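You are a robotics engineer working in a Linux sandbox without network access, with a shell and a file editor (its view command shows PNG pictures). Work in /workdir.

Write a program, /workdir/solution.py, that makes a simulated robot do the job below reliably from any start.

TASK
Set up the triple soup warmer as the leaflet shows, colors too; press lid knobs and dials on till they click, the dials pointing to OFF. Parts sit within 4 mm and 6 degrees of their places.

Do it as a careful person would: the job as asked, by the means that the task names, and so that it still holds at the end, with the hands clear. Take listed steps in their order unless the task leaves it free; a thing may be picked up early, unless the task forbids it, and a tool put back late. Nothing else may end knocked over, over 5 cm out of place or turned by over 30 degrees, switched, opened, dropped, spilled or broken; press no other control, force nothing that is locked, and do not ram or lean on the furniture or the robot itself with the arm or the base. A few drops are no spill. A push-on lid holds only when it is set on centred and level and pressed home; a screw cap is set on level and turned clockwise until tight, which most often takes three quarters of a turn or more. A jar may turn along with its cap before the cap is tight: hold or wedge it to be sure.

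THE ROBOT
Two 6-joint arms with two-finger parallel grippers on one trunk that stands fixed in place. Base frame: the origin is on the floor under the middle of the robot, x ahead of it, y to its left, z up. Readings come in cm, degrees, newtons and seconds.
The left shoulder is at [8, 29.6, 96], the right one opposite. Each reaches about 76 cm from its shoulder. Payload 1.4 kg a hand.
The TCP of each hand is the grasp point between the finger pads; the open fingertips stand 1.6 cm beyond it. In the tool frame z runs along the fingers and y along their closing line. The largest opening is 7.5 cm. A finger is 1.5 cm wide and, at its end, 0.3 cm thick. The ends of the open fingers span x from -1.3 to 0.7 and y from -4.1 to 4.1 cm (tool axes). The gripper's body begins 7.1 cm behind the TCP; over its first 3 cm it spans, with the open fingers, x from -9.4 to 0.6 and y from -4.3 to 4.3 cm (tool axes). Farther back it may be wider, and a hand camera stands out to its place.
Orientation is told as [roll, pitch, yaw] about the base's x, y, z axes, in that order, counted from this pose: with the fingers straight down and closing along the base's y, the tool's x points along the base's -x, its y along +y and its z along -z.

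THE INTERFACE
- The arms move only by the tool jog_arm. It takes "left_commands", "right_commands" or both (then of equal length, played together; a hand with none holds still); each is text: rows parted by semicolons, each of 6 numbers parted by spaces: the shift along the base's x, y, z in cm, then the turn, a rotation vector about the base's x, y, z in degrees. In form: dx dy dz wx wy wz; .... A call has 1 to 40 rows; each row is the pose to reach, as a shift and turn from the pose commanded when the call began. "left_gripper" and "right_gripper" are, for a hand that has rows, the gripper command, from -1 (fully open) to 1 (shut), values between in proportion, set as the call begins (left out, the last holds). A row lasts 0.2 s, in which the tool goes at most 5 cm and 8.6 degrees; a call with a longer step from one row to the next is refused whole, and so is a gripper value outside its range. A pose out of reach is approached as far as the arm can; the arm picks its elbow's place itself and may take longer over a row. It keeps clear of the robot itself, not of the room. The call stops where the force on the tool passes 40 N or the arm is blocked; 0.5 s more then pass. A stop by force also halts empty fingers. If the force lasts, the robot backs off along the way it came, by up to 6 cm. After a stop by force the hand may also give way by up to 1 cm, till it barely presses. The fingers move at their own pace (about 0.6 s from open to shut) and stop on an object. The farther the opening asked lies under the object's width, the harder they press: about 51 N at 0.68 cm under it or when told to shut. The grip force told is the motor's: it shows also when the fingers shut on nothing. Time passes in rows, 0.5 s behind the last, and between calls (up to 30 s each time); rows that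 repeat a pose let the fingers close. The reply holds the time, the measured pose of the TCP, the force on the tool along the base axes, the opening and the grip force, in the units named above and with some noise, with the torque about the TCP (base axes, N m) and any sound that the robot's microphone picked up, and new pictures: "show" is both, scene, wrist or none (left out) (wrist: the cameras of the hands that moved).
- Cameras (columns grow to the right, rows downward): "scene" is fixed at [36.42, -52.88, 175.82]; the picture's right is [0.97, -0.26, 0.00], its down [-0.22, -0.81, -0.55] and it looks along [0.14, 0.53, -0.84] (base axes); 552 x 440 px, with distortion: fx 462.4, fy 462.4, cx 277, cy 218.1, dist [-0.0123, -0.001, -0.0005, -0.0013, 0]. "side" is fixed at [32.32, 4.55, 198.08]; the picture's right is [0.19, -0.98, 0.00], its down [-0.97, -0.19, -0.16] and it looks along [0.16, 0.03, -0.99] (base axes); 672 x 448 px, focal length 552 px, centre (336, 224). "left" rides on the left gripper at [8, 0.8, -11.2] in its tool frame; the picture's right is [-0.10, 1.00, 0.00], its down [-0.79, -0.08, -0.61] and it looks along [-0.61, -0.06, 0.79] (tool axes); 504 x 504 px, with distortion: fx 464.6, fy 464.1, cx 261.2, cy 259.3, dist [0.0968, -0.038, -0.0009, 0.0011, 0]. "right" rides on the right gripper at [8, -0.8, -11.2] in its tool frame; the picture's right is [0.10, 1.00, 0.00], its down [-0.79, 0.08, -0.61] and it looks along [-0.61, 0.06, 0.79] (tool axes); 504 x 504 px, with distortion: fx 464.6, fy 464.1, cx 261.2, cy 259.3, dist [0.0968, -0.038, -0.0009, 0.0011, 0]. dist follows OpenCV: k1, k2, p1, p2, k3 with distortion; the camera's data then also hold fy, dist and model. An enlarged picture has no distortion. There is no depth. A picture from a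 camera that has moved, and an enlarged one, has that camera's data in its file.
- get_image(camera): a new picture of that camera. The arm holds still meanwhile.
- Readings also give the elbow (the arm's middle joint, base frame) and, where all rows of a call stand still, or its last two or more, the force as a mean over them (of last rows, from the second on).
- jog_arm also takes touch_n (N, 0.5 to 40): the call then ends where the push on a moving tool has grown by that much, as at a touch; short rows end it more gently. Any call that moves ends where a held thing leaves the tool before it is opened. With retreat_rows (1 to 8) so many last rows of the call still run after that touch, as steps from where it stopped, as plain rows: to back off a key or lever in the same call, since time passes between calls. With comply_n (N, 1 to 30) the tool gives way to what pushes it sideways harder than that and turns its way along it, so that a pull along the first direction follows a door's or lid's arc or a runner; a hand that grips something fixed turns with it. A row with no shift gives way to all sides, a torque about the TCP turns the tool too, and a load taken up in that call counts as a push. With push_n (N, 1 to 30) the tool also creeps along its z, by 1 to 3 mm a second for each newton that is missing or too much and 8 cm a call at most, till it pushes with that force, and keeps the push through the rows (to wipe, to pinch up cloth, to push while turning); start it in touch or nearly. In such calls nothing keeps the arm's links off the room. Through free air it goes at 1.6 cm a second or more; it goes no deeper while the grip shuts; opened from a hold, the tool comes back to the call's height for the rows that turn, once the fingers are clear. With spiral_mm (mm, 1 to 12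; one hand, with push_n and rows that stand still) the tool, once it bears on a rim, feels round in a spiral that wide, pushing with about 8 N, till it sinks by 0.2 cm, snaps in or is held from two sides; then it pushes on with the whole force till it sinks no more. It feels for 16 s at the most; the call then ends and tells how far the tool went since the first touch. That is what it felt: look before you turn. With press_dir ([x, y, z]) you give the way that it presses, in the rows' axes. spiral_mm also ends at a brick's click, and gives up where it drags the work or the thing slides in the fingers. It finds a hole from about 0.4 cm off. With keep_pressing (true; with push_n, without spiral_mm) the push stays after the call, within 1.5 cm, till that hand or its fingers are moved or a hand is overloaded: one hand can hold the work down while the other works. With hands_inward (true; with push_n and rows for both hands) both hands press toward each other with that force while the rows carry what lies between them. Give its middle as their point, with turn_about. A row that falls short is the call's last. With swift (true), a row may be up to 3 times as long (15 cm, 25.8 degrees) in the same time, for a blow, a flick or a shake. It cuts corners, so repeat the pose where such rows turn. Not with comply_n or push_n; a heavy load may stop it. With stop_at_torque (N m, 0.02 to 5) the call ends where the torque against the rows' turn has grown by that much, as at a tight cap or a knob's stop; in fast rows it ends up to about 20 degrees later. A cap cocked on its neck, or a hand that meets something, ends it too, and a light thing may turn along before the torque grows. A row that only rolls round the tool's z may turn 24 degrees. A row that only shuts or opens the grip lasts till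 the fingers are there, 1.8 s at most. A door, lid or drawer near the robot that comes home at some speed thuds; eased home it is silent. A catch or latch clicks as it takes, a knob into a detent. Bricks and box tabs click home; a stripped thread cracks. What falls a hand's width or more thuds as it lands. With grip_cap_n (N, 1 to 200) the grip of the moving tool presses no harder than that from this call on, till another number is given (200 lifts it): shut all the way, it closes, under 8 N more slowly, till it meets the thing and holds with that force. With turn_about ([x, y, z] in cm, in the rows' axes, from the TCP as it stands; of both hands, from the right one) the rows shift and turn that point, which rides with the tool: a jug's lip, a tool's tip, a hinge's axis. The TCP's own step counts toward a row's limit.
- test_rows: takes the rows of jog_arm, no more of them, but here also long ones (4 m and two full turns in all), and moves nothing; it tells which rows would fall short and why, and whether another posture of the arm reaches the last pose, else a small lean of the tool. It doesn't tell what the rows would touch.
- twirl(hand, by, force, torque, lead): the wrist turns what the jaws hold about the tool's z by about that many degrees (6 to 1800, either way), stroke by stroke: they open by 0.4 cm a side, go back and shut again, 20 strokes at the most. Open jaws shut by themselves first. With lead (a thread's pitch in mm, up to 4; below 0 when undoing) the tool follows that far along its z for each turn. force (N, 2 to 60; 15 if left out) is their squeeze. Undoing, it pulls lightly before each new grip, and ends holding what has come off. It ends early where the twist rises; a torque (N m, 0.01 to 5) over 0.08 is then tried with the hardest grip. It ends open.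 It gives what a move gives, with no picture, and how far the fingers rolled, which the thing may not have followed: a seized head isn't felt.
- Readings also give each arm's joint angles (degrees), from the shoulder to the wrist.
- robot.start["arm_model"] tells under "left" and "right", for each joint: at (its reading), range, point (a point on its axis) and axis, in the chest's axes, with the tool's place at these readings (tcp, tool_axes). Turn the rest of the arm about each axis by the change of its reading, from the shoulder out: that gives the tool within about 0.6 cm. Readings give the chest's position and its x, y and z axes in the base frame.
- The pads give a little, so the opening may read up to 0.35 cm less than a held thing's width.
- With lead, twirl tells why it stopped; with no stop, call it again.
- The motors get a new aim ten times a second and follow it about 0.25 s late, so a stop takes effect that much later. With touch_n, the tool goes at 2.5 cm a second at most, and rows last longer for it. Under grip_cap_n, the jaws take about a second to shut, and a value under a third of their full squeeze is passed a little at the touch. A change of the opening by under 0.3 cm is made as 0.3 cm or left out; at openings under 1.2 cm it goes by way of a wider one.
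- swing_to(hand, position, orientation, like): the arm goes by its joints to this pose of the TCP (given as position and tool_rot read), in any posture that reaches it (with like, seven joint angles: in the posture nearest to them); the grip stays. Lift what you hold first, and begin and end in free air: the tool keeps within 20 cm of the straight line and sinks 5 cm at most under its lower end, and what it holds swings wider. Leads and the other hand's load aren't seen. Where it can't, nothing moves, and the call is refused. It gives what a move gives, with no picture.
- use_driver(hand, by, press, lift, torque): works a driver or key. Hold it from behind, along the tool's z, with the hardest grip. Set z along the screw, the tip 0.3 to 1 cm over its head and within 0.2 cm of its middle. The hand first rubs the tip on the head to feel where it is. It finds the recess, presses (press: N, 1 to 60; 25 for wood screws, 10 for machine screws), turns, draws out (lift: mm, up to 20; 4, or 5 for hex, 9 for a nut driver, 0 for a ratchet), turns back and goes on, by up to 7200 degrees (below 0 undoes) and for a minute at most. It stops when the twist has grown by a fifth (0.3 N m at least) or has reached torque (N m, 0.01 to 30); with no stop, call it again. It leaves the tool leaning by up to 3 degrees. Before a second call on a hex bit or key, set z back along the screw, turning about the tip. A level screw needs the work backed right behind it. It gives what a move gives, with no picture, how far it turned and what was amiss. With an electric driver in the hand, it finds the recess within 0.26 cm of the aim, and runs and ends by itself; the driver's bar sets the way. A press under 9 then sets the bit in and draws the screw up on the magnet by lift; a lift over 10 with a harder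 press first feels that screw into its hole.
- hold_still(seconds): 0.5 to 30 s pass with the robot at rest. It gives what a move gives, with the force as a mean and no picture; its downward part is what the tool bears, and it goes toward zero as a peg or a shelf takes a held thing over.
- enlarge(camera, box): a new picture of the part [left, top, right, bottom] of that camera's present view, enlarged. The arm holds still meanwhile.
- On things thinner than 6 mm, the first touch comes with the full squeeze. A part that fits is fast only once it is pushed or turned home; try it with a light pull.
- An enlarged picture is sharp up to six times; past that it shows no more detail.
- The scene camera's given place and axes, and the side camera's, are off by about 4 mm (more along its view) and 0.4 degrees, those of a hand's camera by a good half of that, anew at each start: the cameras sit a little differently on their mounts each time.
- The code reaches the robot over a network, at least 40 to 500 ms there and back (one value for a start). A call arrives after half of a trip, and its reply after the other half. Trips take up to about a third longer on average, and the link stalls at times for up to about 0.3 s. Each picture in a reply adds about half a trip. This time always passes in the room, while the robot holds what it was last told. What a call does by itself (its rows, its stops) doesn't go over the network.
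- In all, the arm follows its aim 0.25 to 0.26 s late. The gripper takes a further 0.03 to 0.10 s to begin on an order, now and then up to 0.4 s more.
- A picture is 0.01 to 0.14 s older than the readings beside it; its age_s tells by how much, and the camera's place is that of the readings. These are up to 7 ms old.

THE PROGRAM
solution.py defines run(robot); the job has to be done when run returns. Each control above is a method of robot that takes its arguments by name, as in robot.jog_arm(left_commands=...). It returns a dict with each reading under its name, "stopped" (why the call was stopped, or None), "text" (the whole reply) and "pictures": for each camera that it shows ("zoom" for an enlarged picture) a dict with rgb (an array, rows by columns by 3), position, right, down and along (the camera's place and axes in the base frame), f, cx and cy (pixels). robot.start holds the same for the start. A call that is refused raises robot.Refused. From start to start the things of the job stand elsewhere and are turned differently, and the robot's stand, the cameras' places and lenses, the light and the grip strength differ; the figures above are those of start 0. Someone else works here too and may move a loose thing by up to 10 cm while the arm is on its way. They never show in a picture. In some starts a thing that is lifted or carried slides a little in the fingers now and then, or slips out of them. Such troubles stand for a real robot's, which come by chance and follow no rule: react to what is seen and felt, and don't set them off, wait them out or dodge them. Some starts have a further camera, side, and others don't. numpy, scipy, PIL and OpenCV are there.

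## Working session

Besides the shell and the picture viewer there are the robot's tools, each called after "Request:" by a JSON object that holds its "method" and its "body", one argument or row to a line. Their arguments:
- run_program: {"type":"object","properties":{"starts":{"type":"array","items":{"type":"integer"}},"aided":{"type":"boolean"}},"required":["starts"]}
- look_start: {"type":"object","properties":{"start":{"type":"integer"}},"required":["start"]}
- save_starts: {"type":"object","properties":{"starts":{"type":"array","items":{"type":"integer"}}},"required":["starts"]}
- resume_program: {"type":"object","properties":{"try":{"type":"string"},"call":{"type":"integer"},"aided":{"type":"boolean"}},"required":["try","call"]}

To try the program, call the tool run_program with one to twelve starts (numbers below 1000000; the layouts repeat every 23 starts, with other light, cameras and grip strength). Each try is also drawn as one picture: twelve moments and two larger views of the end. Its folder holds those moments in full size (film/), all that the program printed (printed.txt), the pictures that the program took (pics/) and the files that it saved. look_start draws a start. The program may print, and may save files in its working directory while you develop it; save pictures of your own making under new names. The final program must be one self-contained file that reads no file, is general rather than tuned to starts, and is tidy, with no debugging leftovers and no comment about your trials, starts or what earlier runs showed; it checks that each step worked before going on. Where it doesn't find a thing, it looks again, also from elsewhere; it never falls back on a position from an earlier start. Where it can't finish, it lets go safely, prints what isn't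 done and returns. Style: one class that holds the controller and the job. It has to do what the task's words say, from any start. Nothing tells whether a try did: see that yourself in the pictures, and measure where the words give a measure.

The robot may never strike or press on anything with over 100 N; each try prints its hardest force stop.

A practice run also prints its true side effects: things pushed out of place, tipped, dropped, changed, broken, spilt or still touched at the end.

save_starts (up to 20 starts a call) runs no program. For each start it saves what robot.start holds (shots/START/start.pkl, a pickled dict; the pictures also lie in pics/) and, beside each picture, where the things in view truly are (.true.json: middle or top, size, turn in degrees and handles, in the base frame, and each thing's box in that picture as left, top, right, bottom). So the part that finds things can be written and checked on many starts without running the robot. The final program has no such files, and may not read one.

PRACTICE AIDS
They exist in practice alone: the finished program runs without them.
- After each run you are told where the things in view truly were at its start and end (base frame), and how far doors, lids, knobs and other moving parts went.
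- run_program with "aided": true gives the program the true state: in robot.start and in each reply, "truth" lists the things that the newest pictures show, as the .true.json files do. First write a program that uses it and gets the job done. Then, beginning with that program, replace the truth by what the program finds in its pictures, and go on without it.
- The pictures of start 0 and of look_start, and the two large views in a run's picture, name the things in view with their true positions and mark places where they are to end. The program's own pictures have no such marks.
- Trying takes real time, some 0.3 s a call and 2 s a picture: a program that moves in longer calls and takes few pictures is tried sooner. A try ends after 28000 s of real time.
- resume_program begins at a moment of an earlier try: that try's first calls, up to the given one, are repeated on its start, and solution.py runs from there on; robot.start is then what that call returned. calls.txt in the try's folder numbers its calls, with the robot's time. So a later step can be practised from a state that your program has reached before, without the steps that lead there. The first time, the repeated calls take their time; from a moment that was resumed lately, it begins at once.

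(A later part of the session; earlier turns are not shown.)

```bash
cd /workdir; cat src/f_job.py
```

```text
    # ------------------------------------------------------------ finding things

    def add_thing(self, name, kind, parent, pose):
        thing = self.add_frame(name, parent, pose, np.zeros(6), kind=kind, shape=SHAPES[kind], lost=True,
                               sightings=0, tints=[], colour=None, pointer_seen=False,
                               seat=None, snapped=False, tries=0, failures=[])
        self.things.append(thing)
        return thing

    def fit_board(self, view, group):
        """Fits a board with the parts on it to a picture, coarsely and then finely. Returns whether it is there."""
        for slack, needed in (([0.5] * 3 + [1] * 3, 0.2), (GROUP_SLACK, 0.42)):
            view.blockers = self.blockers(view.camera) + self.solids_of(thing for thing in group if thing.lost)
            fit = self.fit(view, group, slack, needed=needed)
            if not (fit and fit.good and fit.count > 150):
                return False
            self.accept(fit)
        for thing in group:
            thing.lost = False
        view.blockers = self.blockers(view.camera)
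        for thing in group:
            self.note(view, thing, self.accept(self.fit(view, [thing])))
        return True

    def find_board(self, view, group, beside):
        """Searches a picture for a board with its parts: the warmer anywhere, the others around it."""
        board = group[0]
        if beside is None:
            self.reset(board, None, at(60, 12, TABLE), [8, 22, 0.01, 0.02, 0.02, 8])
        else:
            self.reset(board, None, levelled(self.world(self.boards["warmer"])) @ at(*beside),
                       [3, 4, 0.01, 0.02, 0.02, 4] if board.kind == "rack" else [5, 7, 0.01, 0.02, 0.02, 9])
        for part in group[1:]:
            self.reset(part, board, part.home[1], [0.3, 0.3, 0.02, 0.3, 0.3, 90 if part.kind == "dial" else 2])
        if self.fit_board(view, group):
            self.boards[board.name] = board

    def check_board(self, board):
        """Looks whether a board is still where it was; if not, searches for it with the parts on it."""
        self.loosen(board, GROUP_SLACK)
        results = [self.study(view, [board])[0] for view in self.views_of(self.world(board)[:3, 3] + 3 * UP, 15)]
        if results.count(False) <= results.count(True):
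            return
        group = [board] + [thing for thing in self.present() if thing.parent is board]
        last, sigma = board.pose, self.doubt(board, None)
        for view in self.outlooks():
            self.reset(board, None, last, [5, 5, 0.01, 0.02, 0.02, 8])
            if self.fit_board(view, group):
                return
            self.reset(board, None, last, sigma)
        raise RuntimeError(f"I can't find the {board.name} again")

    def outlooks(self):
        """Pictures of the table: from the fixed cameras, then from the hands in several places."""
        for camera in self.fixed:
            yield self.take_view(camera)
        for name, position, angles in OUTLOOKS:
            arm = next(arm for arm in self.arms if arm.name == name)
            self.make_room_for(arm)
            self.travel(arm, rigid(pointing(*angles), position), 7.5)
            yield self.take_view(arm.camera)

    def survey(self):
        """Finds the boards and their parts, and shows each hand the table so that its errors become known."""
        groups = []
        for name, (kind, beside, parts) in BOARDS.items():
            group = [self.add_thing(name, kind, None, np.eye(4))]
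            for part_kind, x, y in parts:
                group.append(self.add_thing(part_kind, part_kind, group[0], at(x, y, TRAY)))
                group[-1].home = group[0], group[-1].pose
            groups.append((group, beside))
        self.park(*self.arms)
        for view in self.outlooks():
            self.study(view)
            for group, beside in groups:
                close = group[0].kind != "rack" or view.camera.parent is not None
                if group[0].lost and close and (beside is None or "warmer" in self.boards):
                    self.find_board(view, group, beside)
            if len(self.boards) == len(BOARDS) and all(self.doubt(arm.bend, None)[3:].max() < 1 for arm in self.arms):
                break
        missing = [name for name in BOARDS if name not in self.boards]
        if missing:
            raise RuntimeError("I didn't find the " + " and the ".join(missing))
        self.park(*self.arms)
        for board in self.boards.values():
            for camera in self.fixed:
                self.study(self.take_view(camera, self.world(board)[:3, 3] + 3 * UP, 19))

    def views_of(self, point, size):
        """Enlarged pictures of a place from the fixed cameras and the parked hands."""
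        self.park(*self.arms)
        for camera in self.fixed + [arm.camera for arm in self.arms]:
            if framed(camera.lens, carry(inverse(self.world(camera)), [point]), 25)[0]:
                yield self.take_view(camera, point, size)

    def view_from_above(self, point):
        """A picture of a place from whichever hand gets a clear look down on it, if one does."""
        for tilt in (5, 15, 25, 35, 45):
            for arm in sorted(self.arms, key=lambda arm: -arm.side * point[1]):
                axes = pointing(np.degrees(np.arctan2(point[1] - 30 * arm.side, point[0] - 6)), tilt)
                pose = rigid(axes, point - axes @ (-7, 0, 24))
                clear = gaps(self.obstacles(), pose[None], np.vstack([arm.cloud, self.finger_cloud(7.5)])).min()
                if joint_room(self.joints(arm, pose)) > 5 and clear >= 3 and self.attempt(self.travel, arm, pose, 7.5):
                    yield self.take_view(arm.camera)
                    return

    def inspect(self, point, size):
        """Pictures of a place from all sides, in which only what is neither known nor screened off counts."""
        views = {}
        for view in chain(self.views_of(point, size), self.view_from_above(point)):
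            self.study(view)
            known = np.vstack([self.visible_edges(view, thing, 1)[0] for thing in self.present()])
            screens = placed([LEAFLET_SPACE], self.world(self.boards["warmer"]))
            for arm in self.arms:
                screens += placed([HAND_SCREEN], self.world(arm.hand)) if arm.camera is not view.camera else []
            views[view.camera.name] = without_edges(view, project(view.lens, known), screens)
        return list(views.values())

    def ground(self, points):
        """The height of what lies at each (x, y), down into wells and crocks."""
        levels = []
        for thing in self.present():
            levels.append(heights(self.solids_of([thing]), points, TABLE))
            for floor, radius in HOLLOWS.get(thing.kind, ()):
                floor = carry(self.world(thing), floor)
                levels[-1][np.linalg.norm(points - floor[:2], axis=1) < radius] = floor[2]
        return np.max(levels, axis=0)

    def likely_poses(self, part, views, centre, radius, tips):
        """The poses, tipped by these angles and resting near a point, at which a part fits the edges best."""
        half, margin = int(radius / CELL), 20
        grid = centre[:2] + CELL * (np.indices([2 * (half + margin)] * 2).transpose(1, 2, 0) - half - margin)
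        ground, inner = self.ground(grid.reshape(-1, 2)).reshape(grid.shape[:2]), slice(margin, -margin)
        grid, found = grid[inner, inner].reshape(-1, 2), []
        tops = np.c_[grid, heights(self.solids_of(self.present()), grid, TABLE) + 2.5]
        in_sight = [~hidden(view.blockers, tops, self.world(view.camera)[:3, 3]) for view in views]
        for stance in stances(part.kind, tips, 14):
            cloud = carry(stance, part.shape.cloud)
            cells = np.rint(0.93 * cloud[:, :2] / CELL).astype(int) + margin
            rests = np.max([ground[i:i + 2 * half, j:j + 2 * half] - z for (i, j), z in zip(cells, cloud[:, 2])], 0)
            spots, scores = np.c_[grid, rests.ravel()], np.zeros(len(grid))
            self.reset(part, None, at(*centre) @ stance, np.zeros(6))
            for view, seen in zip(views, in_sight):
                alone = Record(camera=view.camera, lens=view.lens, blockers=self.solids_of([part]))
                points, tangents = self.visible_edges(alone, part, 2)
                if len(points) > 20:
                    few = self.random.permutation(len(points))[:48]
                    shifts = np.tile(np.eye(4), (len(spots), 1, 1))
                    shifts[:, :3, 3] = (spots - centre) @ self.world(view.camera)[:3, :3]
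                    scores += seen * edge_score(view, shifts, points[few], tangents[few], 4)
            for _ in range(3):
                best = scores.argmax()
                found.append((scores[best], at(*spots[best]) @ stance))
                scores[np.linalg.norm(spots - spots[best], axis=1) < 2] = -np.inf
        return [pose for _, pose in sorted(found, key=lambda entry: -entry[0])[:4 if tips == (0,) else 10]]

    def weigh(self, part, views, pose, slack):
        """Fits a lost part to several pictures at once, from a pose. Returns how strongly they speak for it."""
        root = np.kron(np.eye(2), pose[:3, :3].T) @ np.diag(slack)
        self.reset(part, None, pose, root @ root.T)
        views = [Record(**{**vars(view), "blockers": view.blockers + self.solids_of([part])}) for view in views]
        for view in views:
            self.accept(self.fit(view, [part], needed=0.25))
        fits = [self.accept(self.fit(view, [part], needed=0.25)) for view in views]
        return sum(np.sqrt(fit.count / 100) * max(fit.quality - 0.25, -0.2) for fit in fits if fit), views, fits

    def locate(self, part, views, centre, radius, needed):
        """Tries a lost part's poses around a point and keeps the best. Returns the spots that it may be at."""
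        places = [part.home] + [self.place_in(seat)[:2] for seat in self.open_seats(part.kind)]
        poses = [pose for parent, place in places
                 if np.linalg.norm((pose := self.world(parent) @ place)[:2, 3] - centre[:2]) < radius]
        start, trials, spots = self.snapshot(), [], []
        for tips, resting in (((0,), True), (HANDLING[part.kind].falls, True), (range(12, 175, 13), False)):
            if not resting and max(trial.evidence for trial in trials) > AMPLE_EVIDENCE:
                break
            for pose in poses + self.likely_poses(part, views, centre, radius, tips):
                for slack, favour in [(SEARCH_SLACK, 1.0)] + [(RESTING_SLACK, 1.15)] * resting:
                    self.restore(start)
                    evidence, seen, fits = self.weigh(part, views, pose, slack)
                    trials.append(Record(evidence=favour * evidence, state=self.snapshot(), views=seen, fits=fits,
                                         middle=carry(part.pose, part.shape.cloud.mean(0))))
            poses = []
        trials.sort(key=lambda trial: -trial.evidence)
        for trial in trials:
            if trial.evidence > needed and all(np.linalg.norm(trial.middle - spot) > 3 for spot in spots):
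                spots.append(trial.middle)
        self.restore(trials[0].state if spots else start)
        part.tints, part.pointer_seen = [], False
        for view, fit in zip(trials[0].views, trials[0].fits) if spots else ():
            self.note(view, part, fit)
        return spots

    def search(self, part):
        """Finds a part that isn't where it should be: near there first, then all over the table."""
        if part.parent and part.parent.kind in ("tray", "rack"):
            self.attempt(self.check_board, part.parent)
        last = self.world(part)
        near = np.r_[last[:2, 3], TABLE + 1]
        others = [np.array([x, y, TABLE + 1]) for x in (48, 68) for y in (-30, -6, 18, 42, 66)]
        needed = FAIR_EVIDENCE if part.tries < MOST_TRIES // 2 else FAIR_EVIDENCE / 2
        for centre in [near] + sorted(others, key=lambda point: np.linalg.norm(point - near)):
            for spot in self.locate(part, self.inspect(centre, 17), centre, 14, FAINT_EVIDENCE)[:2]:
                if self.locate(part, self.inspect(spot, 11), spot, 3, needed):
                    part.lost = False
                    return
        self.reset(part, None, last, np.ones(6))
        raise RuntimeError(f"I can't find the {part.name}")

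    # ------------------------------------------------------------ choosing grasps

    def grasp_costs(self, arm, part, pose, tipped, lift):
        """The cost of each grasp with the part at this pose, from joint limits and clearance."""
        rule, grasps = HANDLING[part.kind], grasps_for(part.kind, tipped)[0]
        key = arm.name, id(part), pose.tobytes(), tipped, lift
        if key not in self.known_costs:
            hands = (pose @ grasps).reshape(-1, 4, 4)
            q = self.joints(arm, hands)
            room = np.minimum(joint_room(q), joint_room(self.joints(arm, at(z=lift) @ hands)))
            costs, usable = np.full(len(hands), np.inf), (room > 2) & (tipped | (np.abs(q[:, 5]) < 85))
            hands, q, room, solids = hands[usable], q[usable], room[usable], self.obstacles(part)
            fingers = gaps(solids, hands, self.finger_cloud(rule.opening), 1.2)
            body = gaps(solids, hands, arm.cloud, 2.2)
            cost = (np.maximum(0, 14 - room) ** 2 / 80 + (np.maximum(0, 70 - q[:, 2]) / 20) ** 2
                    + (q[:, 5] / 55) ** 2 + ((q[:, 4] - 90) / 35) ** 2
                    + 2 * ((1.2 - fingers) ** 2).sum(0) + 1.5 * ((2.2 - body) ** 2).sum(0))
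            costs[usable] = np.where((fingers.min(0) > 0.1) & (body.min(0) > 0.35), cost, np.inf)
            self.known_costs[key] = costs.reshape(grasps.shape[:-2])
        return self.known_costs[key]

    def plan(self, part, source, target):
        """The cheapest way for one hand to take a part from one place to another; places are (parent, pose, depth).

        Grasps like those that went wrong on this part cost more.
        """
        rule, best = HANDLING[part.kind], Record(cost=np.inf)
        start, end = (steadied(self.world(parent) @ pose) for parent, pose, _ in (source, target))
        tipped = max(lean(start), lean(end)) > 1
        grasps, awkwardness = grasps_for(part.kind, tipped)
        turns = (0, 180) if rule.symmetry == 180 else (0,)
        free = not rule.symmetry or tipped and not rule.flat
        for arm in self.arms:
            taking = self.grasp_costs(arm, part, start, tipped, source[2] + 1) + awkwardness
            for way in (move.way for move in part.failures if move.arm is arm):
                taking += 2.5 * (grasps[..., :3, 2] @ start[:3, :3].T @ way > 0.985)
            for drop, spin in [(d, s) for d in (rule.drops if target[2] else (0.05,)) for s in turns]:
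                if taking.min() + drop >= best.cost:
                    break
                above = at(z=drop) @ end @ at(yaw=spin)
                putting = self.grasp_costs(arm, part, above, tipped, target[2] + 1.5 - drop) + 1.5 * drop
< truncated lines 251-346 >
..., pose[:3, 3])

        def check(far):
            results = self.look(arm, [part], far, lambda: True)
            part.lost = not any(results) and (far or results != [None])
            shift = between(expected, self.world(part))
            if part.lost or np.linalg.norm(shift[:3]) > 1.5 or abs(shift[5]) > 12 and rule.symmetry:
                raise RuntimeError(f"the {part.name} isn't where it was")
            self.name_colours(part.kind)
            if part.name != name:
                raise RuntimeError(f"from close by, the {name} is the {part.name}")

        over = min(part.shape.cloud[:, 2].max() - rule.tips, 2.5) + 1.2
        self.make_room_for(arm)
        self.travel(arm, hand(over), rule.opening)
        check(2)
        self.steer(arm, hand(over), PAD, 0.35, 2)
        self.move_straight(arm, hand(0.25))
        check(2)
        if self.steer(arm, hand(0), PAD, 1.15 * rule.play) > 0.4:
            raise RuntimeError(f"the fingers didn't come round the {part.name}")
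        self.set_grip(arm, 0)
        if not -0.55 < arm.gap - rule.width < 0.35:
            self.set_grip(arm, rule.opening)
            self.loosen(part, self.jump_of(part))
            raise RuntimeError(f"the grip on the {part.name} failed")
        self.take_up(arm, part, move.grasp)
        self.rise(arm, move.source[2] + 2)
        self.check_load(arm, arm.hand, 0.2)

    def take_up(self, arm, part, grasp):
        """From now on the part rides in the hand, centred between the pads."""
        self.loosen(part, [0.08, 0.08, 0.03, 0.7, 0.7, 1.5])
        self.hang(part, arm.hand)
        arm.load = part
        across, middle = part.pose[1, :3], carry(grasp, PAD)
        self.loosen(part, 0.15 ** 2 * np.outer(*[np.r_[across, 0, 0, 0]] * 2))
        row = across @ lever(middle)[:3] @ self.drift_from(part, arm.hand)
        self.observe(row[None], [-carry(part.pose, middle)[1]], [0.08])

    def check_load(self, arm, against, accuracy):
        """Measures the held part, which may have slid a little, against another frame."""
        self.loosen(arm.load, self.jump_of(arm.load) * 0.06 ** 2)
        if not self.measure(arm, arm.load, against, accuracy):
            self.loosen(arm.load, self.jump_of(arm.load))
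            if not self.measure(arm, arm.load, against, accuracy):
                raise RuntimeError(f"I can't make out the {arm.load.name} in the hand")

    def place(self, arm, target, drop, press=False):
        """Carries the held part over its place, lines it up, and sets it in or presses it home."""
        part, rule, (parent, pose, depth) = arm.load, HANDLING[arm.load.kind], target

        def hand(height):
            goal = at(z=height) @ steadied(self.world(parent) @ pose)
            return self.within_reach(arm, goal @ inverse(part.pose), goal[:3, 3])

        self.travel(arm, hand(depth + 2.2))
        sightings = parent.sightings
        self.check_load(arm, parent, 0.08)
        if depth and parent.sightings == sightings and set(self.look(None, [parent], 3)) - {None} == {False}:
            raise RuntimeError(f"the {parent.name} isn't where it was")
        if press and rule.symmetry and not part.pointer_seen:
            raise RuntimeError(f"I can't see where the {part.name} points")
        chances, drop = np.exp(-(MISSES ** 2).sum(1) / (2 * 0.22 ** 2)), 0.3 if press else drop
        for attempt in range(7):
            shift = at(*MISSES[np.argmax(CATCHES @ chances)] * (attempt > 0))
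            self.move_straight(arm, shift @ hand(depth + 0.8))
            self.check_load(arm, parent, rule.play * (0.5 if depth else 2))
            self.steer(arm, shift @ hand(depth + 0.45), part.pose[:3, 3], rule.play if depth else 0.25, 5)
            stages = [depth - 0.6, drop] if depth - 0.6 > drop + 0.4 else [drop]
            entered = all(self.lower(arm, shift @ hand(height)) for height in stages)
            if entered and press:
                self.press(arm, shift @ hand(0))
            if part.snapped or entered and not press:
                return
            miss = self.offset(arm, hand(0))[:2]
            chances *= 1 - 0.85 * np.exp(-((MISSES - miss) ** 2).sum(1) / (2 * 0.16 ** 2))
        raise RuntimeError(f"the {part.name} doesn't go in")

    def offset(self, arm, pose):
        """Where the held part's foot is, from where it would be with the hand at this pose."""
        return self.world(arm.load)[:3, 3] - carry(pose, arm.load.pose[:3, 3])

    def lower(self, arm, pose):
        """Lowers the held part; where it catches, leans on it and then stirs it. Returns whether it got there."""
        self.move_straight(arm, pose, 0.3, free=False)
        spiral = [turn([0, 0, 45 * i]) @ (stir, 0, -4) for i, stir in enumerate(np.linspace(0.8, 2.4, 20))]
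        for forces in ([-4 * UP], spiral + [-4 * UP]):
            if self.offset(arm, pose)[2] > 0.33:
                self.push(arm, pose, forces)
        if self.offset(arm, pose)[2] < -0.3:
            self.move_straight(arm, pose, 0.3, free=False)
        offset = self.offset(arm, pose)
        return offset[2] < 0.33 and np.linalg.norm(offset[:2]) < 0.55

    def press(self, arm, pose):
        """Pushes down harder and harder until the held part snaps home."""
        for force in (17, 23, 30):
            if not arm.load.snapped:
                self.push(arm, pose, [-force * UP] * 5 + [-1 * UP])

    def join(self, arm, seat):
        """Makes one piece of the held knob and the lid that it has snapped on. Returns that and its seat."""
        knob, lid = arm.load, seat.below.part
        self.things = [thing for thing in self.things if thing is not knob]
        self.seats = [other for other in self.seats if other is not seat]
        self.reset(lid, arm.hand, knob.pose @ inverse(seat.pose), [0.12, 0.12, 0.05, 1.5, 1.5, 1])
        lid.kind, lid.shape, lid.seat, lid.tries, lid.failures = "cover", SHAPES["cover"], None, 0, []
        arm.load, seat.below.kind, seat.below.part = lid, "cover", None
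        return lid, seat.below

    def way_home(self, part, seat):
        """From a part to its place on the warmer; in a stack, the play of all that lies below adds up."""
        return carry(self.world(self.boards["warmer"]), seat.spot) - self.world(part)[:3, 3]

    def centre(self, arm, seat):
        """Eases the held cover to the middle of its well, keeping it down and level; the crock may slide along."""
        cover = arm.load
        for nudges in range(MOST_NUDGES + 1):
            self.loosen(arm.hand, SWAY)
            self.loosen(seat.below.part, [0.15, 0.15, 0, 0, 0, 0])
            self.look(arm, [self.boards["warmer"], cover], 2)
            way = self.way_home(cover, seat)
            if nudges == MOST_NUDGES or np.linalg.norm(way * (1, 1, 0.5)) < 0.21 + 0.02 * nudges:
                return
            goal = at(*np.clip(way, -0.4, 0.4)) @ levelled(self.world(cover))
            self.steer(arm, goal @ inverse(cover.pose), cover.pose[:3, 3], 0.15, 2)

    def let_go(self, arm, part, target):
        """Opens the fingers on a part that is at its target, withdraws them and looks where it has settled."""
        parent, pose, _ = target
        self.set_grip(arm, HANDLING[part.kind].opening)
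        settled = pose if lean(pose) > 4 else at(*pose[:3, 3], heading(self.relative(part, parent)))
        arm.load, arm.sag = None, np.zeros(6)
        self.reset(part, parent, settled, [0.25, 0.25, 0.25, 2, 2, 4])
        self.withdraw(arm, part)
        part.lost = not self.measure(arm, part, parent, 0.09)

    def sits_in(self, part, seat):
        """Whether a part is in a seat that is meant for it, well within the tolerance."""
        rule, error = HANDLING[part.kind], inverse(seat.pose) @ self.relative(part, self.place_in(seat)[0])
        turned = abs(wrap(heading(error), rule.symmetry)) if rule.symmetry else 0
        return (not part.lost and part.colour in (None, seat.colour) and part.snapped == rule.press
                and np.linalg.norm(error[:3, 3]) < 0.38 and lean(error) < 5 and turned < 5)

    def set_down(self, arm):
        """Lowers the held part onto whatever lies below it, and lets go."""
        part = arm.load
        self.attempt(self.move_straight, arm, at(z=-max(0, self.headroom(part))) @ self.world(arm.hand), 0.4, False)
        self.hang(part, None)
        arm.load, part.lost = None, True
        self.set_grip(arm, HANDLING[part.kind].opening)
        self.withdraw(arm, part)

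    def put_back(self, arm, place):
        self.rise(arm, 3)
        self.place(arm, place, 0.1)
        self.let_go(arm, arm.load, place)

    def recover(self, part, move):
        """After a mishap: puts back what the hand still holds, and gets the fingers clear."""
        arm = move.arm
        if arm.load is None:
            self.attempt(self.withdraw, arm, part)
        elif not self.attempt(self.put_back, arm, move.source) and arm.load:
            self.attempt(self.set_down, arm)

    # ------------------------------------------------------------ the job

    def attempt(self, action, *arguments):
        """Runs a step and returns whether it went through."""
        try:
            action(*arguments)
        except (RuntimeError, self.robot.Refused) as mishap:
            print(mishap)
            return False
        return True

    def name_colours(self, kind):
        """Shares the colours out among the parts of a kind; as glare pales them, their strongest tints count."""
        parts = [part for part in self.things if part.kind == kind and part.tints]
        misfits = [(np.percentile(part.tints, (50, 90, 10)) - TINTS) ** 2 for part in parts]
        for i, j in zip(*linear_sum_assignment(np.reshape(misfits, (-1, 3)))):
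            parts[i].colour, parts[i].name = COLOURS[j], f"{COLOURS[j]} {kind}"

    def open_seats(self, kind):
        return [seat for seat in self.seats if seat.kind == kind and not seat.part and self.place_in(seat)[0]]

    def to_do(self):
        """The loose parts and the open seats of the leaflet's first step that can go on."""
        for kind in LEAFLET:
            parts = [part for part in self.things if part.kind == kind and not part.seat and part.tries < MOST_TRIES]
            if parts and self.open_seats(kind):
                return parts, self.open_seats(kind)
        return None

    def next_move(self, parts, seats):
        """Shares the seats out among the parts, and plans for a stray one first, else for the easiest."""
        self.known_costs, costs = {}, np.full((len(parts), len(seats)), 1e4)
        for i, part in enumerate(parts):
            for j, seat in enumerate(seats):
                if part.colour in (None, seat.colour):
                    effort = min(self.plan(part, self.place_of(part), self.place_in(seat)).cost, 30)
                    costs[i, j] = effort + 10 * part.tries - 100 * (part.parent is None)
        for i, j in sorted(zip(*linear_sum_assignment(costs)), key=lambda pair: costs[pair]):
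            part, seat = parts[i], seats[j]
            move = self.righting_move(part) if lean(self.world(part)) > 4 else self.seating_move(part, seat)
            if np.isfinite(move.cost) and part.colour in (None, seat.colour):
                return part, seat, move
        for part in parts:
            part.lost, part.tries = True, part.tries + 1
        raise RuntimeError(f"no hand can take the {parts[0].name} to its place")

    def carry_out(self, part, seat, move):
        arm, target = move.arm, move.target
        self.pick(part, move)
        self.place(arm, target, move.drop, move.final and HANDLING[part.kind].press)
        if part.snapped and seat.below:
            part, seat = self.join(arm, seat)
            target = self.place_in(seat)
        elif part.snapped:
            part.seat, seat.part = seat, part
        if part.kind == "cover" and move.final:
            self.attempt(self.centre, arm, seat)
        self.let_go(arm, part, target)
        if part.snapped or move.final and self.sits_in(part, seat):
            part.lost, part.seat, seat.part = False, seat, part
        if not part.lost and (part.seat or not move.final and lean(part.pose) < 4):
            self.rest_on(part, target[1])

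    def retrieve(self, part):
        """Searches for a part, which may turn out to be in its seat, and checks that the others are undisturbed."""
        part.tries += 1 if self.attempt(self.search, part) else MOST_TRIES // 2
        seat = next((seat for seat in self.open_seats(part.kind) if self.sits_in(part, seat)), None)
        if seat:
            self.hang(part, self.place_in(seat)[0])
            part.seat, seat.part = seat, part
        self.review()

    def advance(self, parts, seats):
        """One move toward filling these seats, or the search for a part that has gone astray."""
        for part in parts:
            if part.lost or part.snapped or part.kind in COLOURED and not (part.tints or part.colour):
                part.lost = True
                return self.retrieve(part)
        self.name_colours(parts[0].kind)
        part, seat, move = self.next_move(parts, seats)
        if self.attempt(self.carry_out, part, seat, move):
            part.tries += 1 if move.final else 0.1
            return
        part.tries += 1
        part.failures.append(move)
        self.recover(part, move)
        if not part.lost:
            self.review()

    def review(self):
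        """With the hands clear, looks the warmer over and takes parts that have left their seats off the list."""
        warmer = self.boards["warmer"]
        self.check_board(warmer)
        for y in BAYS:
            seats = [seat for seat in self.seats if seat.part and abs(self.relative(seat.part, warmer)[1, 3] - y) < 6.9]
            for seat in seats:
                self.loosen(seat.part, self.jump_of(seat.part) * (0 if seat.part.snapped else 0.2) ** 2)
            views = self.views_of(carry(self.world(warmer), (-1, y, 8)), 13) if seats else ()
            results = [self.study(view, [seat.part for seat in seats]) for view in views]
            for seat, seen in zip(seats, zip(*results)):
                part = seat.part
                part.lost = not any(seen) and seen.count(False) > 1
                if not self.sits_in(part, seat) or np.linalg.norm(self.way_home(part, seat)[:2]) > 0.36:
                    print(f"the {part.name} is off its place")
                    part.seat, seat.part = None, None

    def run(self):
        if self.attempt(self.survey):
            for _ in range(MOST_MOVES):
                if not self.to_do():
                    self.attempt(self.review)
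                    if not self.to_do():
                        break
                self.attempt(self.advance, *self.to_do())
        self.attempt(self.park, *self.arms)
        undone = [f"the {seat.name}" for seat in self.seats if not seat.part]
        print("Not done: " + ", ".join(undone) if undone else "The warmer is set up.")


def run(robot):
    SoupWarmerJob(robot).run()
```

```bash
cd /workdir; sed -n 248,350p src/f_job.py; cat dev/rep.sh; cat dev/t_final.py | head -40
```

```text
                    break
                above = at(z=drop) @ end @ at(yaw=spin)
                putting = self.grasp_costs(arm, part, above, tipped, target[2] + 1.5 - drop) + 1.5 * drop
                total = taking + (putting.min(2, keepdims=True) if free else putting)
                index = np.unravel_index(total.argmin(), total.shape)
                if total[index] < best.cost:
                    extra = 360 / total.shape[2] * (putting[index[:2]].argmin() - index[2]) if free else spin
                    best = Record(cost=total[index], arm=arm, grasp=grasps[index], way=(start @ grasps[index])[:3, 2],
                                  drop=drop, source=source, target=(target[0], target[1] @ at(yaw=extra), target[2]),
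                                  final=False)
        return best

    def place_of(self, part):
        """Where a part is, and how deep it sits in what surrounds it."""
        if part.parent is None:
            return None, part.pose, max(0, -self.headroom(part))
        return part.parent, part.pose, 0 if part.parent.kind == "tray" else HANDLING[part.kind].entry

    def place_in(self, seat):
        return seat.below.part if seat.below else self.boards["warmer"], seat.pose, HANDLING[seat.kind].entry

    def headroom(self, part):
        """How far a part is above what lies below it, wells counted as covered."""
        cloud = carry(self.world(part), part.shape.cloud)
        return (cloud[:, 2] - heights(self.solids_of(self.present(part)), cloud[:, :2], TABLE)).min()

    def free_spots(self, part, near, stance=np.eye(4)):
        """Places where a part can be set down for a while, well apart and the nearest to a point first."""
        rule, cloud = HANDLING[part.kind], carry(stance, part.shape.cloud)
        if rule.flat and lean(stance) < 1:
            return [(*part.home, rule.entry)]
        foot = np.abs(cloud[cloud[:, 2] < (0.1 if lean(stance) < 1 else 1.5), :2]).max() + 0.4
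        spots, half = [], np.array([14, 13.5])
        grid = np.mgrid[-1:1:15j, -1:1:15j].reshape(2, -1).T * (half - min(foot, 2.1))
        poses = np.array([at(x, y, TRAY) for x, y in grid[(half - np.abs(grid)).max(1) > foot - 0.01]])
        for tray in (board for board in self.boards.values() if board.kind == "tray"):
            places = self.world(tray) @ poses
            clear = gaps(self.bulk_of(self.present(part, tray)), places, cloud, 2.5).min(0)
            costs = np.linalg.norm(places[:, :2, 3] - near[:2], axis=1) - 4 * clear
            spots += [(cost, tray, pose @ stance) for cost, pose, room in zip(costs, poses, clear) if room > 0.7]
        chosen = []
        for _, tray, pose in sorted(spots, key=lambda spot: spot[0]):
            if all(other is not tray or np.linalg.norm(pose[:2, 3] - taken[:2, 3]) > 3.5 for other, taken, _ in chosen):
                chosen.append((tray, pose, 0))
        return chosen

    def seating_move(self, part, seat):
        """Straight to the seat if a hand can do that well, else by way of a spot on a tray."""
        source, target = self.place_of(part), self.place_in(seat)
        best = self.plan(part, source, target)
        best.final, total = True, best.cost
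        for tray, pose, depth in self.free_spots(part, WITHIN_BOTH_REACHES)[:4] if total > 9 else ():
            square = heading(self.relative(target[0], tray))
            for spin in (square - 40, square, square + 40) if part.kind == "dial" else (0,):
                stop = tray, pose @ at(yaw=spin), depth
                onward = self.plan(part, stop, target).cost + 3
                if onward < total and (first := self.plan(part, source, stop)).cost + onward < total:
                    best, total = first, first.cost + onward
        return best

    def righting_move(self, part):
        """The first of the moves that stand a fallen part up; it may have to be laid down nearer, or turned, before."""
        source, here = self.place_of(part), self.world(part)[:3, 3]
        front = np.array([30, np.clip(here[1], -20, 55)])
        upright = self.free_spots(part, here)[:2] + self.free_spots(part, front)[:3]
        best = min((self.plan(part, source, spot) for spot in upright), key=lambda move: move.cost)
        if best.cost < 14:
            return best
        lying = [spot for stance in stances(part.kind, HANDLING[part.kind].falls[:1], 30)
                 for spot in self.free_spots(part, front, stance)[:2]]
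        to_go = np.array([min(self.plan(part, spot, other).cost for other in upright) + 4 for spot in lying])
        to_go = (np.array([[0 if other is spot else self.plan(part, spot, other).cost + 4 for other in lying]
                           for spot in lying]) + to_go).min(1)
        moves = [(best.cost, best)] + [((move := self.plan(part, source, spot)).cost + rest, move)
                                       for spot, rest in zip(lying, to_go) if np.isfinite(rest)]
        return min(moves, key=lambda entry: entry[0])[1]

    # ------------------------------------------------------------ picking and placing

    def way_out(self, part, hand):
        """The way that open fingers come off a part: out of the mouth from a rim, else up as far as the pads allow."""
        return steadied(self.world(part))[:3, 2] if part.kind == "crock" else unit(UP - hand[2, 1] * hand[:3, 1])

    def withdraw(self, arm, part):
        """Takes the open fingers off a part."""
        hand, distance = self.world(arm.hand), min(part.shape.cloud[:, 2].max() - HANDLING[part.kind].tips, 2.5) + 1.5
        if lean(self.world(part)) > 8:
            self.move_straight(arm, at(*distance * self.way_out(part, hand)) @ hand)
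        else:
            self.rise(arm, distance)

    def pick(self, part, move):
        """Looks at the part from just above, grips and lifts it."""
        arm, rule, expected, name = move.arm, HANDLING[part.kind], self.world(part), part.name

        def hand(distance):
            pose = steadied(self.world(part)) @ move.grasp
            pose = at(*distance * self.way_out(part, pose)) @ pose
            return self.within_reach(arm, pose, pose[:3, 3])

        def check(far):
            results = self.look(arm, [part], far, lambda: True)
            part.lost = not any(results) and (far or results != [None])
#!/bin/bash
# summary of a batch
for d in /workdir/runs/$1*; do echo "== $(basename $d) $(grep 'END real' $d/log.txt | cut -d' ' -f1-7) misses: $(awk '/PICK/{k=$4; if($5!~/^\[/)k=$5} /lower False/{printf "%s ",k}' $d/log.txt) worst: $(grep FINAL $d/log.txt | sort -k4 -n | tail -1 | cut -d' ' -f2-4)"
grep -v "  see \|steer\| t[0-9]* SEATED \|PICK\|CHECKP\|lower\|push\|grip [0-9]\|heard: snap\|TEXT.*blocked\|board\|FINAL\|END real\|^warmer\|is set up" $d/log.txt | cut -c1-150 | head -${2:-14}; done
import numpy as np
# warmer x y yaw; crock x3; lid x3; rest x3; marker x3; cup; knob; dial
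T={130:"64.3 18.0 -90|64.7 31.5 64.7 18.1 64.6 4.3|64.8 31.5 64.7 18.0 64.7 4.3|71.8 31.4 71.8 4.5 71.7 17.9|55.2 34.7 55.1 21.1 55.1 7.7|73.7 11.3|64.8 31.5|55.2 14.6",
131:"64.3 18.3 -87|63.9 31.8 64.5 18.4 65.3 4.6|64.5 18.4 64.0 31.8 65.3 4.7|71.2 32.1 72.4 5.1 71.8 18.6|54.4 34.5 55.0 21.1 55.6 7.5|74.0 12.0|64.0 31.8|55.4 14.5",
132:"64.3 18.0 -90|64.8 31.5 64.4 18.0 64.8 4.4|64.5 18.0 64.7 31.5 64.7 4.4|71.7 31.4 71.7 4.5 71.7 17.9|55.1 34.6 55.1 21.1 55.1 7.7|73.8 11.2|64.7 31.5|55.2 28.1",
133:"64.3 18.0 -90|64.5 31.6 64.5 17.9 64.6 4.5|64.5 17.9 64.7 31.5 64.6 4.4|71.8 31.5 71.7 4.5 71.8 18.0|55.1 34.7 55.1 21.2 55.0 7.8|73.6 11.3|64.7 31.5|55.2 14.6",
134:"64.3 18.0 -90|64.6 31.4 64.4 18.1 64.7 4.4|64.5 18.0 64.8 31.3 64.7 4.3|71.8 31.5 71.8 4.5 71.8 18.0|55.1 34.7 55.1 21.2 55.1 7.7|73.6 11.2|64.8 31.3|55.2 28.1",
135:"64.3 18.3 -93|65.2 31.8 64.7 18.3 63.9 4.6|64.7 18.3 65.2 31.9 63.9 4.7|72.4 31.4 71.1 4.4 71.7 17.9|55.9 35.4 55.3 22.0 54.5 8.4|73.3 11.1|65.2 31.9|55.7 28.8",
136:"64.2 16.9 -90|64.5 30.2 64.3 16.8 64.5 3.2|64.5 30.3 64.4 16.9 64.5 3.3|71.6 16.9 71.6 30.3 71.7 3.3|55.0 33.6 55.0 20.1 54.9 6.6|73.4 10.1|64.5 30.3|55.0 27.0",
137:"64.7 17.3 -89.6|64.8 30.9 64.9 17.5 64.9 3.9|64.9 17.5 64.8 30.7 64.9 3.8|72.1 30.9 72.3 3.9 72.2 17.3|55.4 33.9 55.5 20.5 55.6 7.0|74.1 10.6|64.8 30.7|55.6 27.3",
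138:"64.3 18.0 -90|64.4 31.5 64.7 18.1 64.5 4.3|64.4 31.5 64.7 18.1 64.5 4.4|71.7 31.5 71.7 4.5 71.8 18.0|55.1 34.7 55.1 21.2 55.1 7.7|73.6 11.3|64.4 31.5|55.2 14.6",
139:"64.3 18.0 -90|64.8 31.7 64.6 18.1 64.7 4.3|64.7 31.5 64.7 18.1 64.6 4.3|71.7 31.5 71.7 4.5 71.7 18.0|55.1 34.6 55.1 21.2 55.1 7.7|73.6 11.2|64.7 31.5|55.2 28.1",
140:"64.4 18.4 -89|64.5 32.0 64.7 18.5 64.7 5.0|64.7 18.4 64.6 32.0 64.8 5.0|71.6 32.0 72.1 5.1 71.8 18.6|54.9 34.9 55.1 21.4 55.3 8.0|73.8 11.8|64.6 32.0|55.4 14.8",
141:"64.5 19.4 -89.6|65.0 33.0 64.9 19.6 64.7 5.9|64.9 33.0 64.9 19.5 64.7 5.9|72.0 32.9 72.1 6.0 72.0 19.5|55.3 36.1 55.3 22.7 55.3 9.1|73.8 12.8|64.9 33.0|55.5 16.0"}
B=np.array([13.5,0,-13.5]);S=[np.c_[0*B+x,B+y] for x,y in((0,0),(0,0),(7.17,0),(-9.5,3.2))]+[np.array([[9.03,-6.77]]),np.c_[0*B,B],np.c_[0*B-9.4,B-3.4]]
for k,s in T.items():
    p=[np.array(x.split(),float) for x in s.split('|')];a=np.radians(p[0][2]+90);R=np.array([[np.cos(a),-np.sin(a)],[np.sin(a),np.cos(a)]])
    print(k,*['%s %.2f'%(n,np.linalg.norm(((q.reshape(-1,2)-p[0][:2])@R-(.32,0))[:,None]-seat,axis=2).min(1).max()) for n,q,seat in zip('crock lid rest marker cup knob dial'.split(),p[1:],S)])
```

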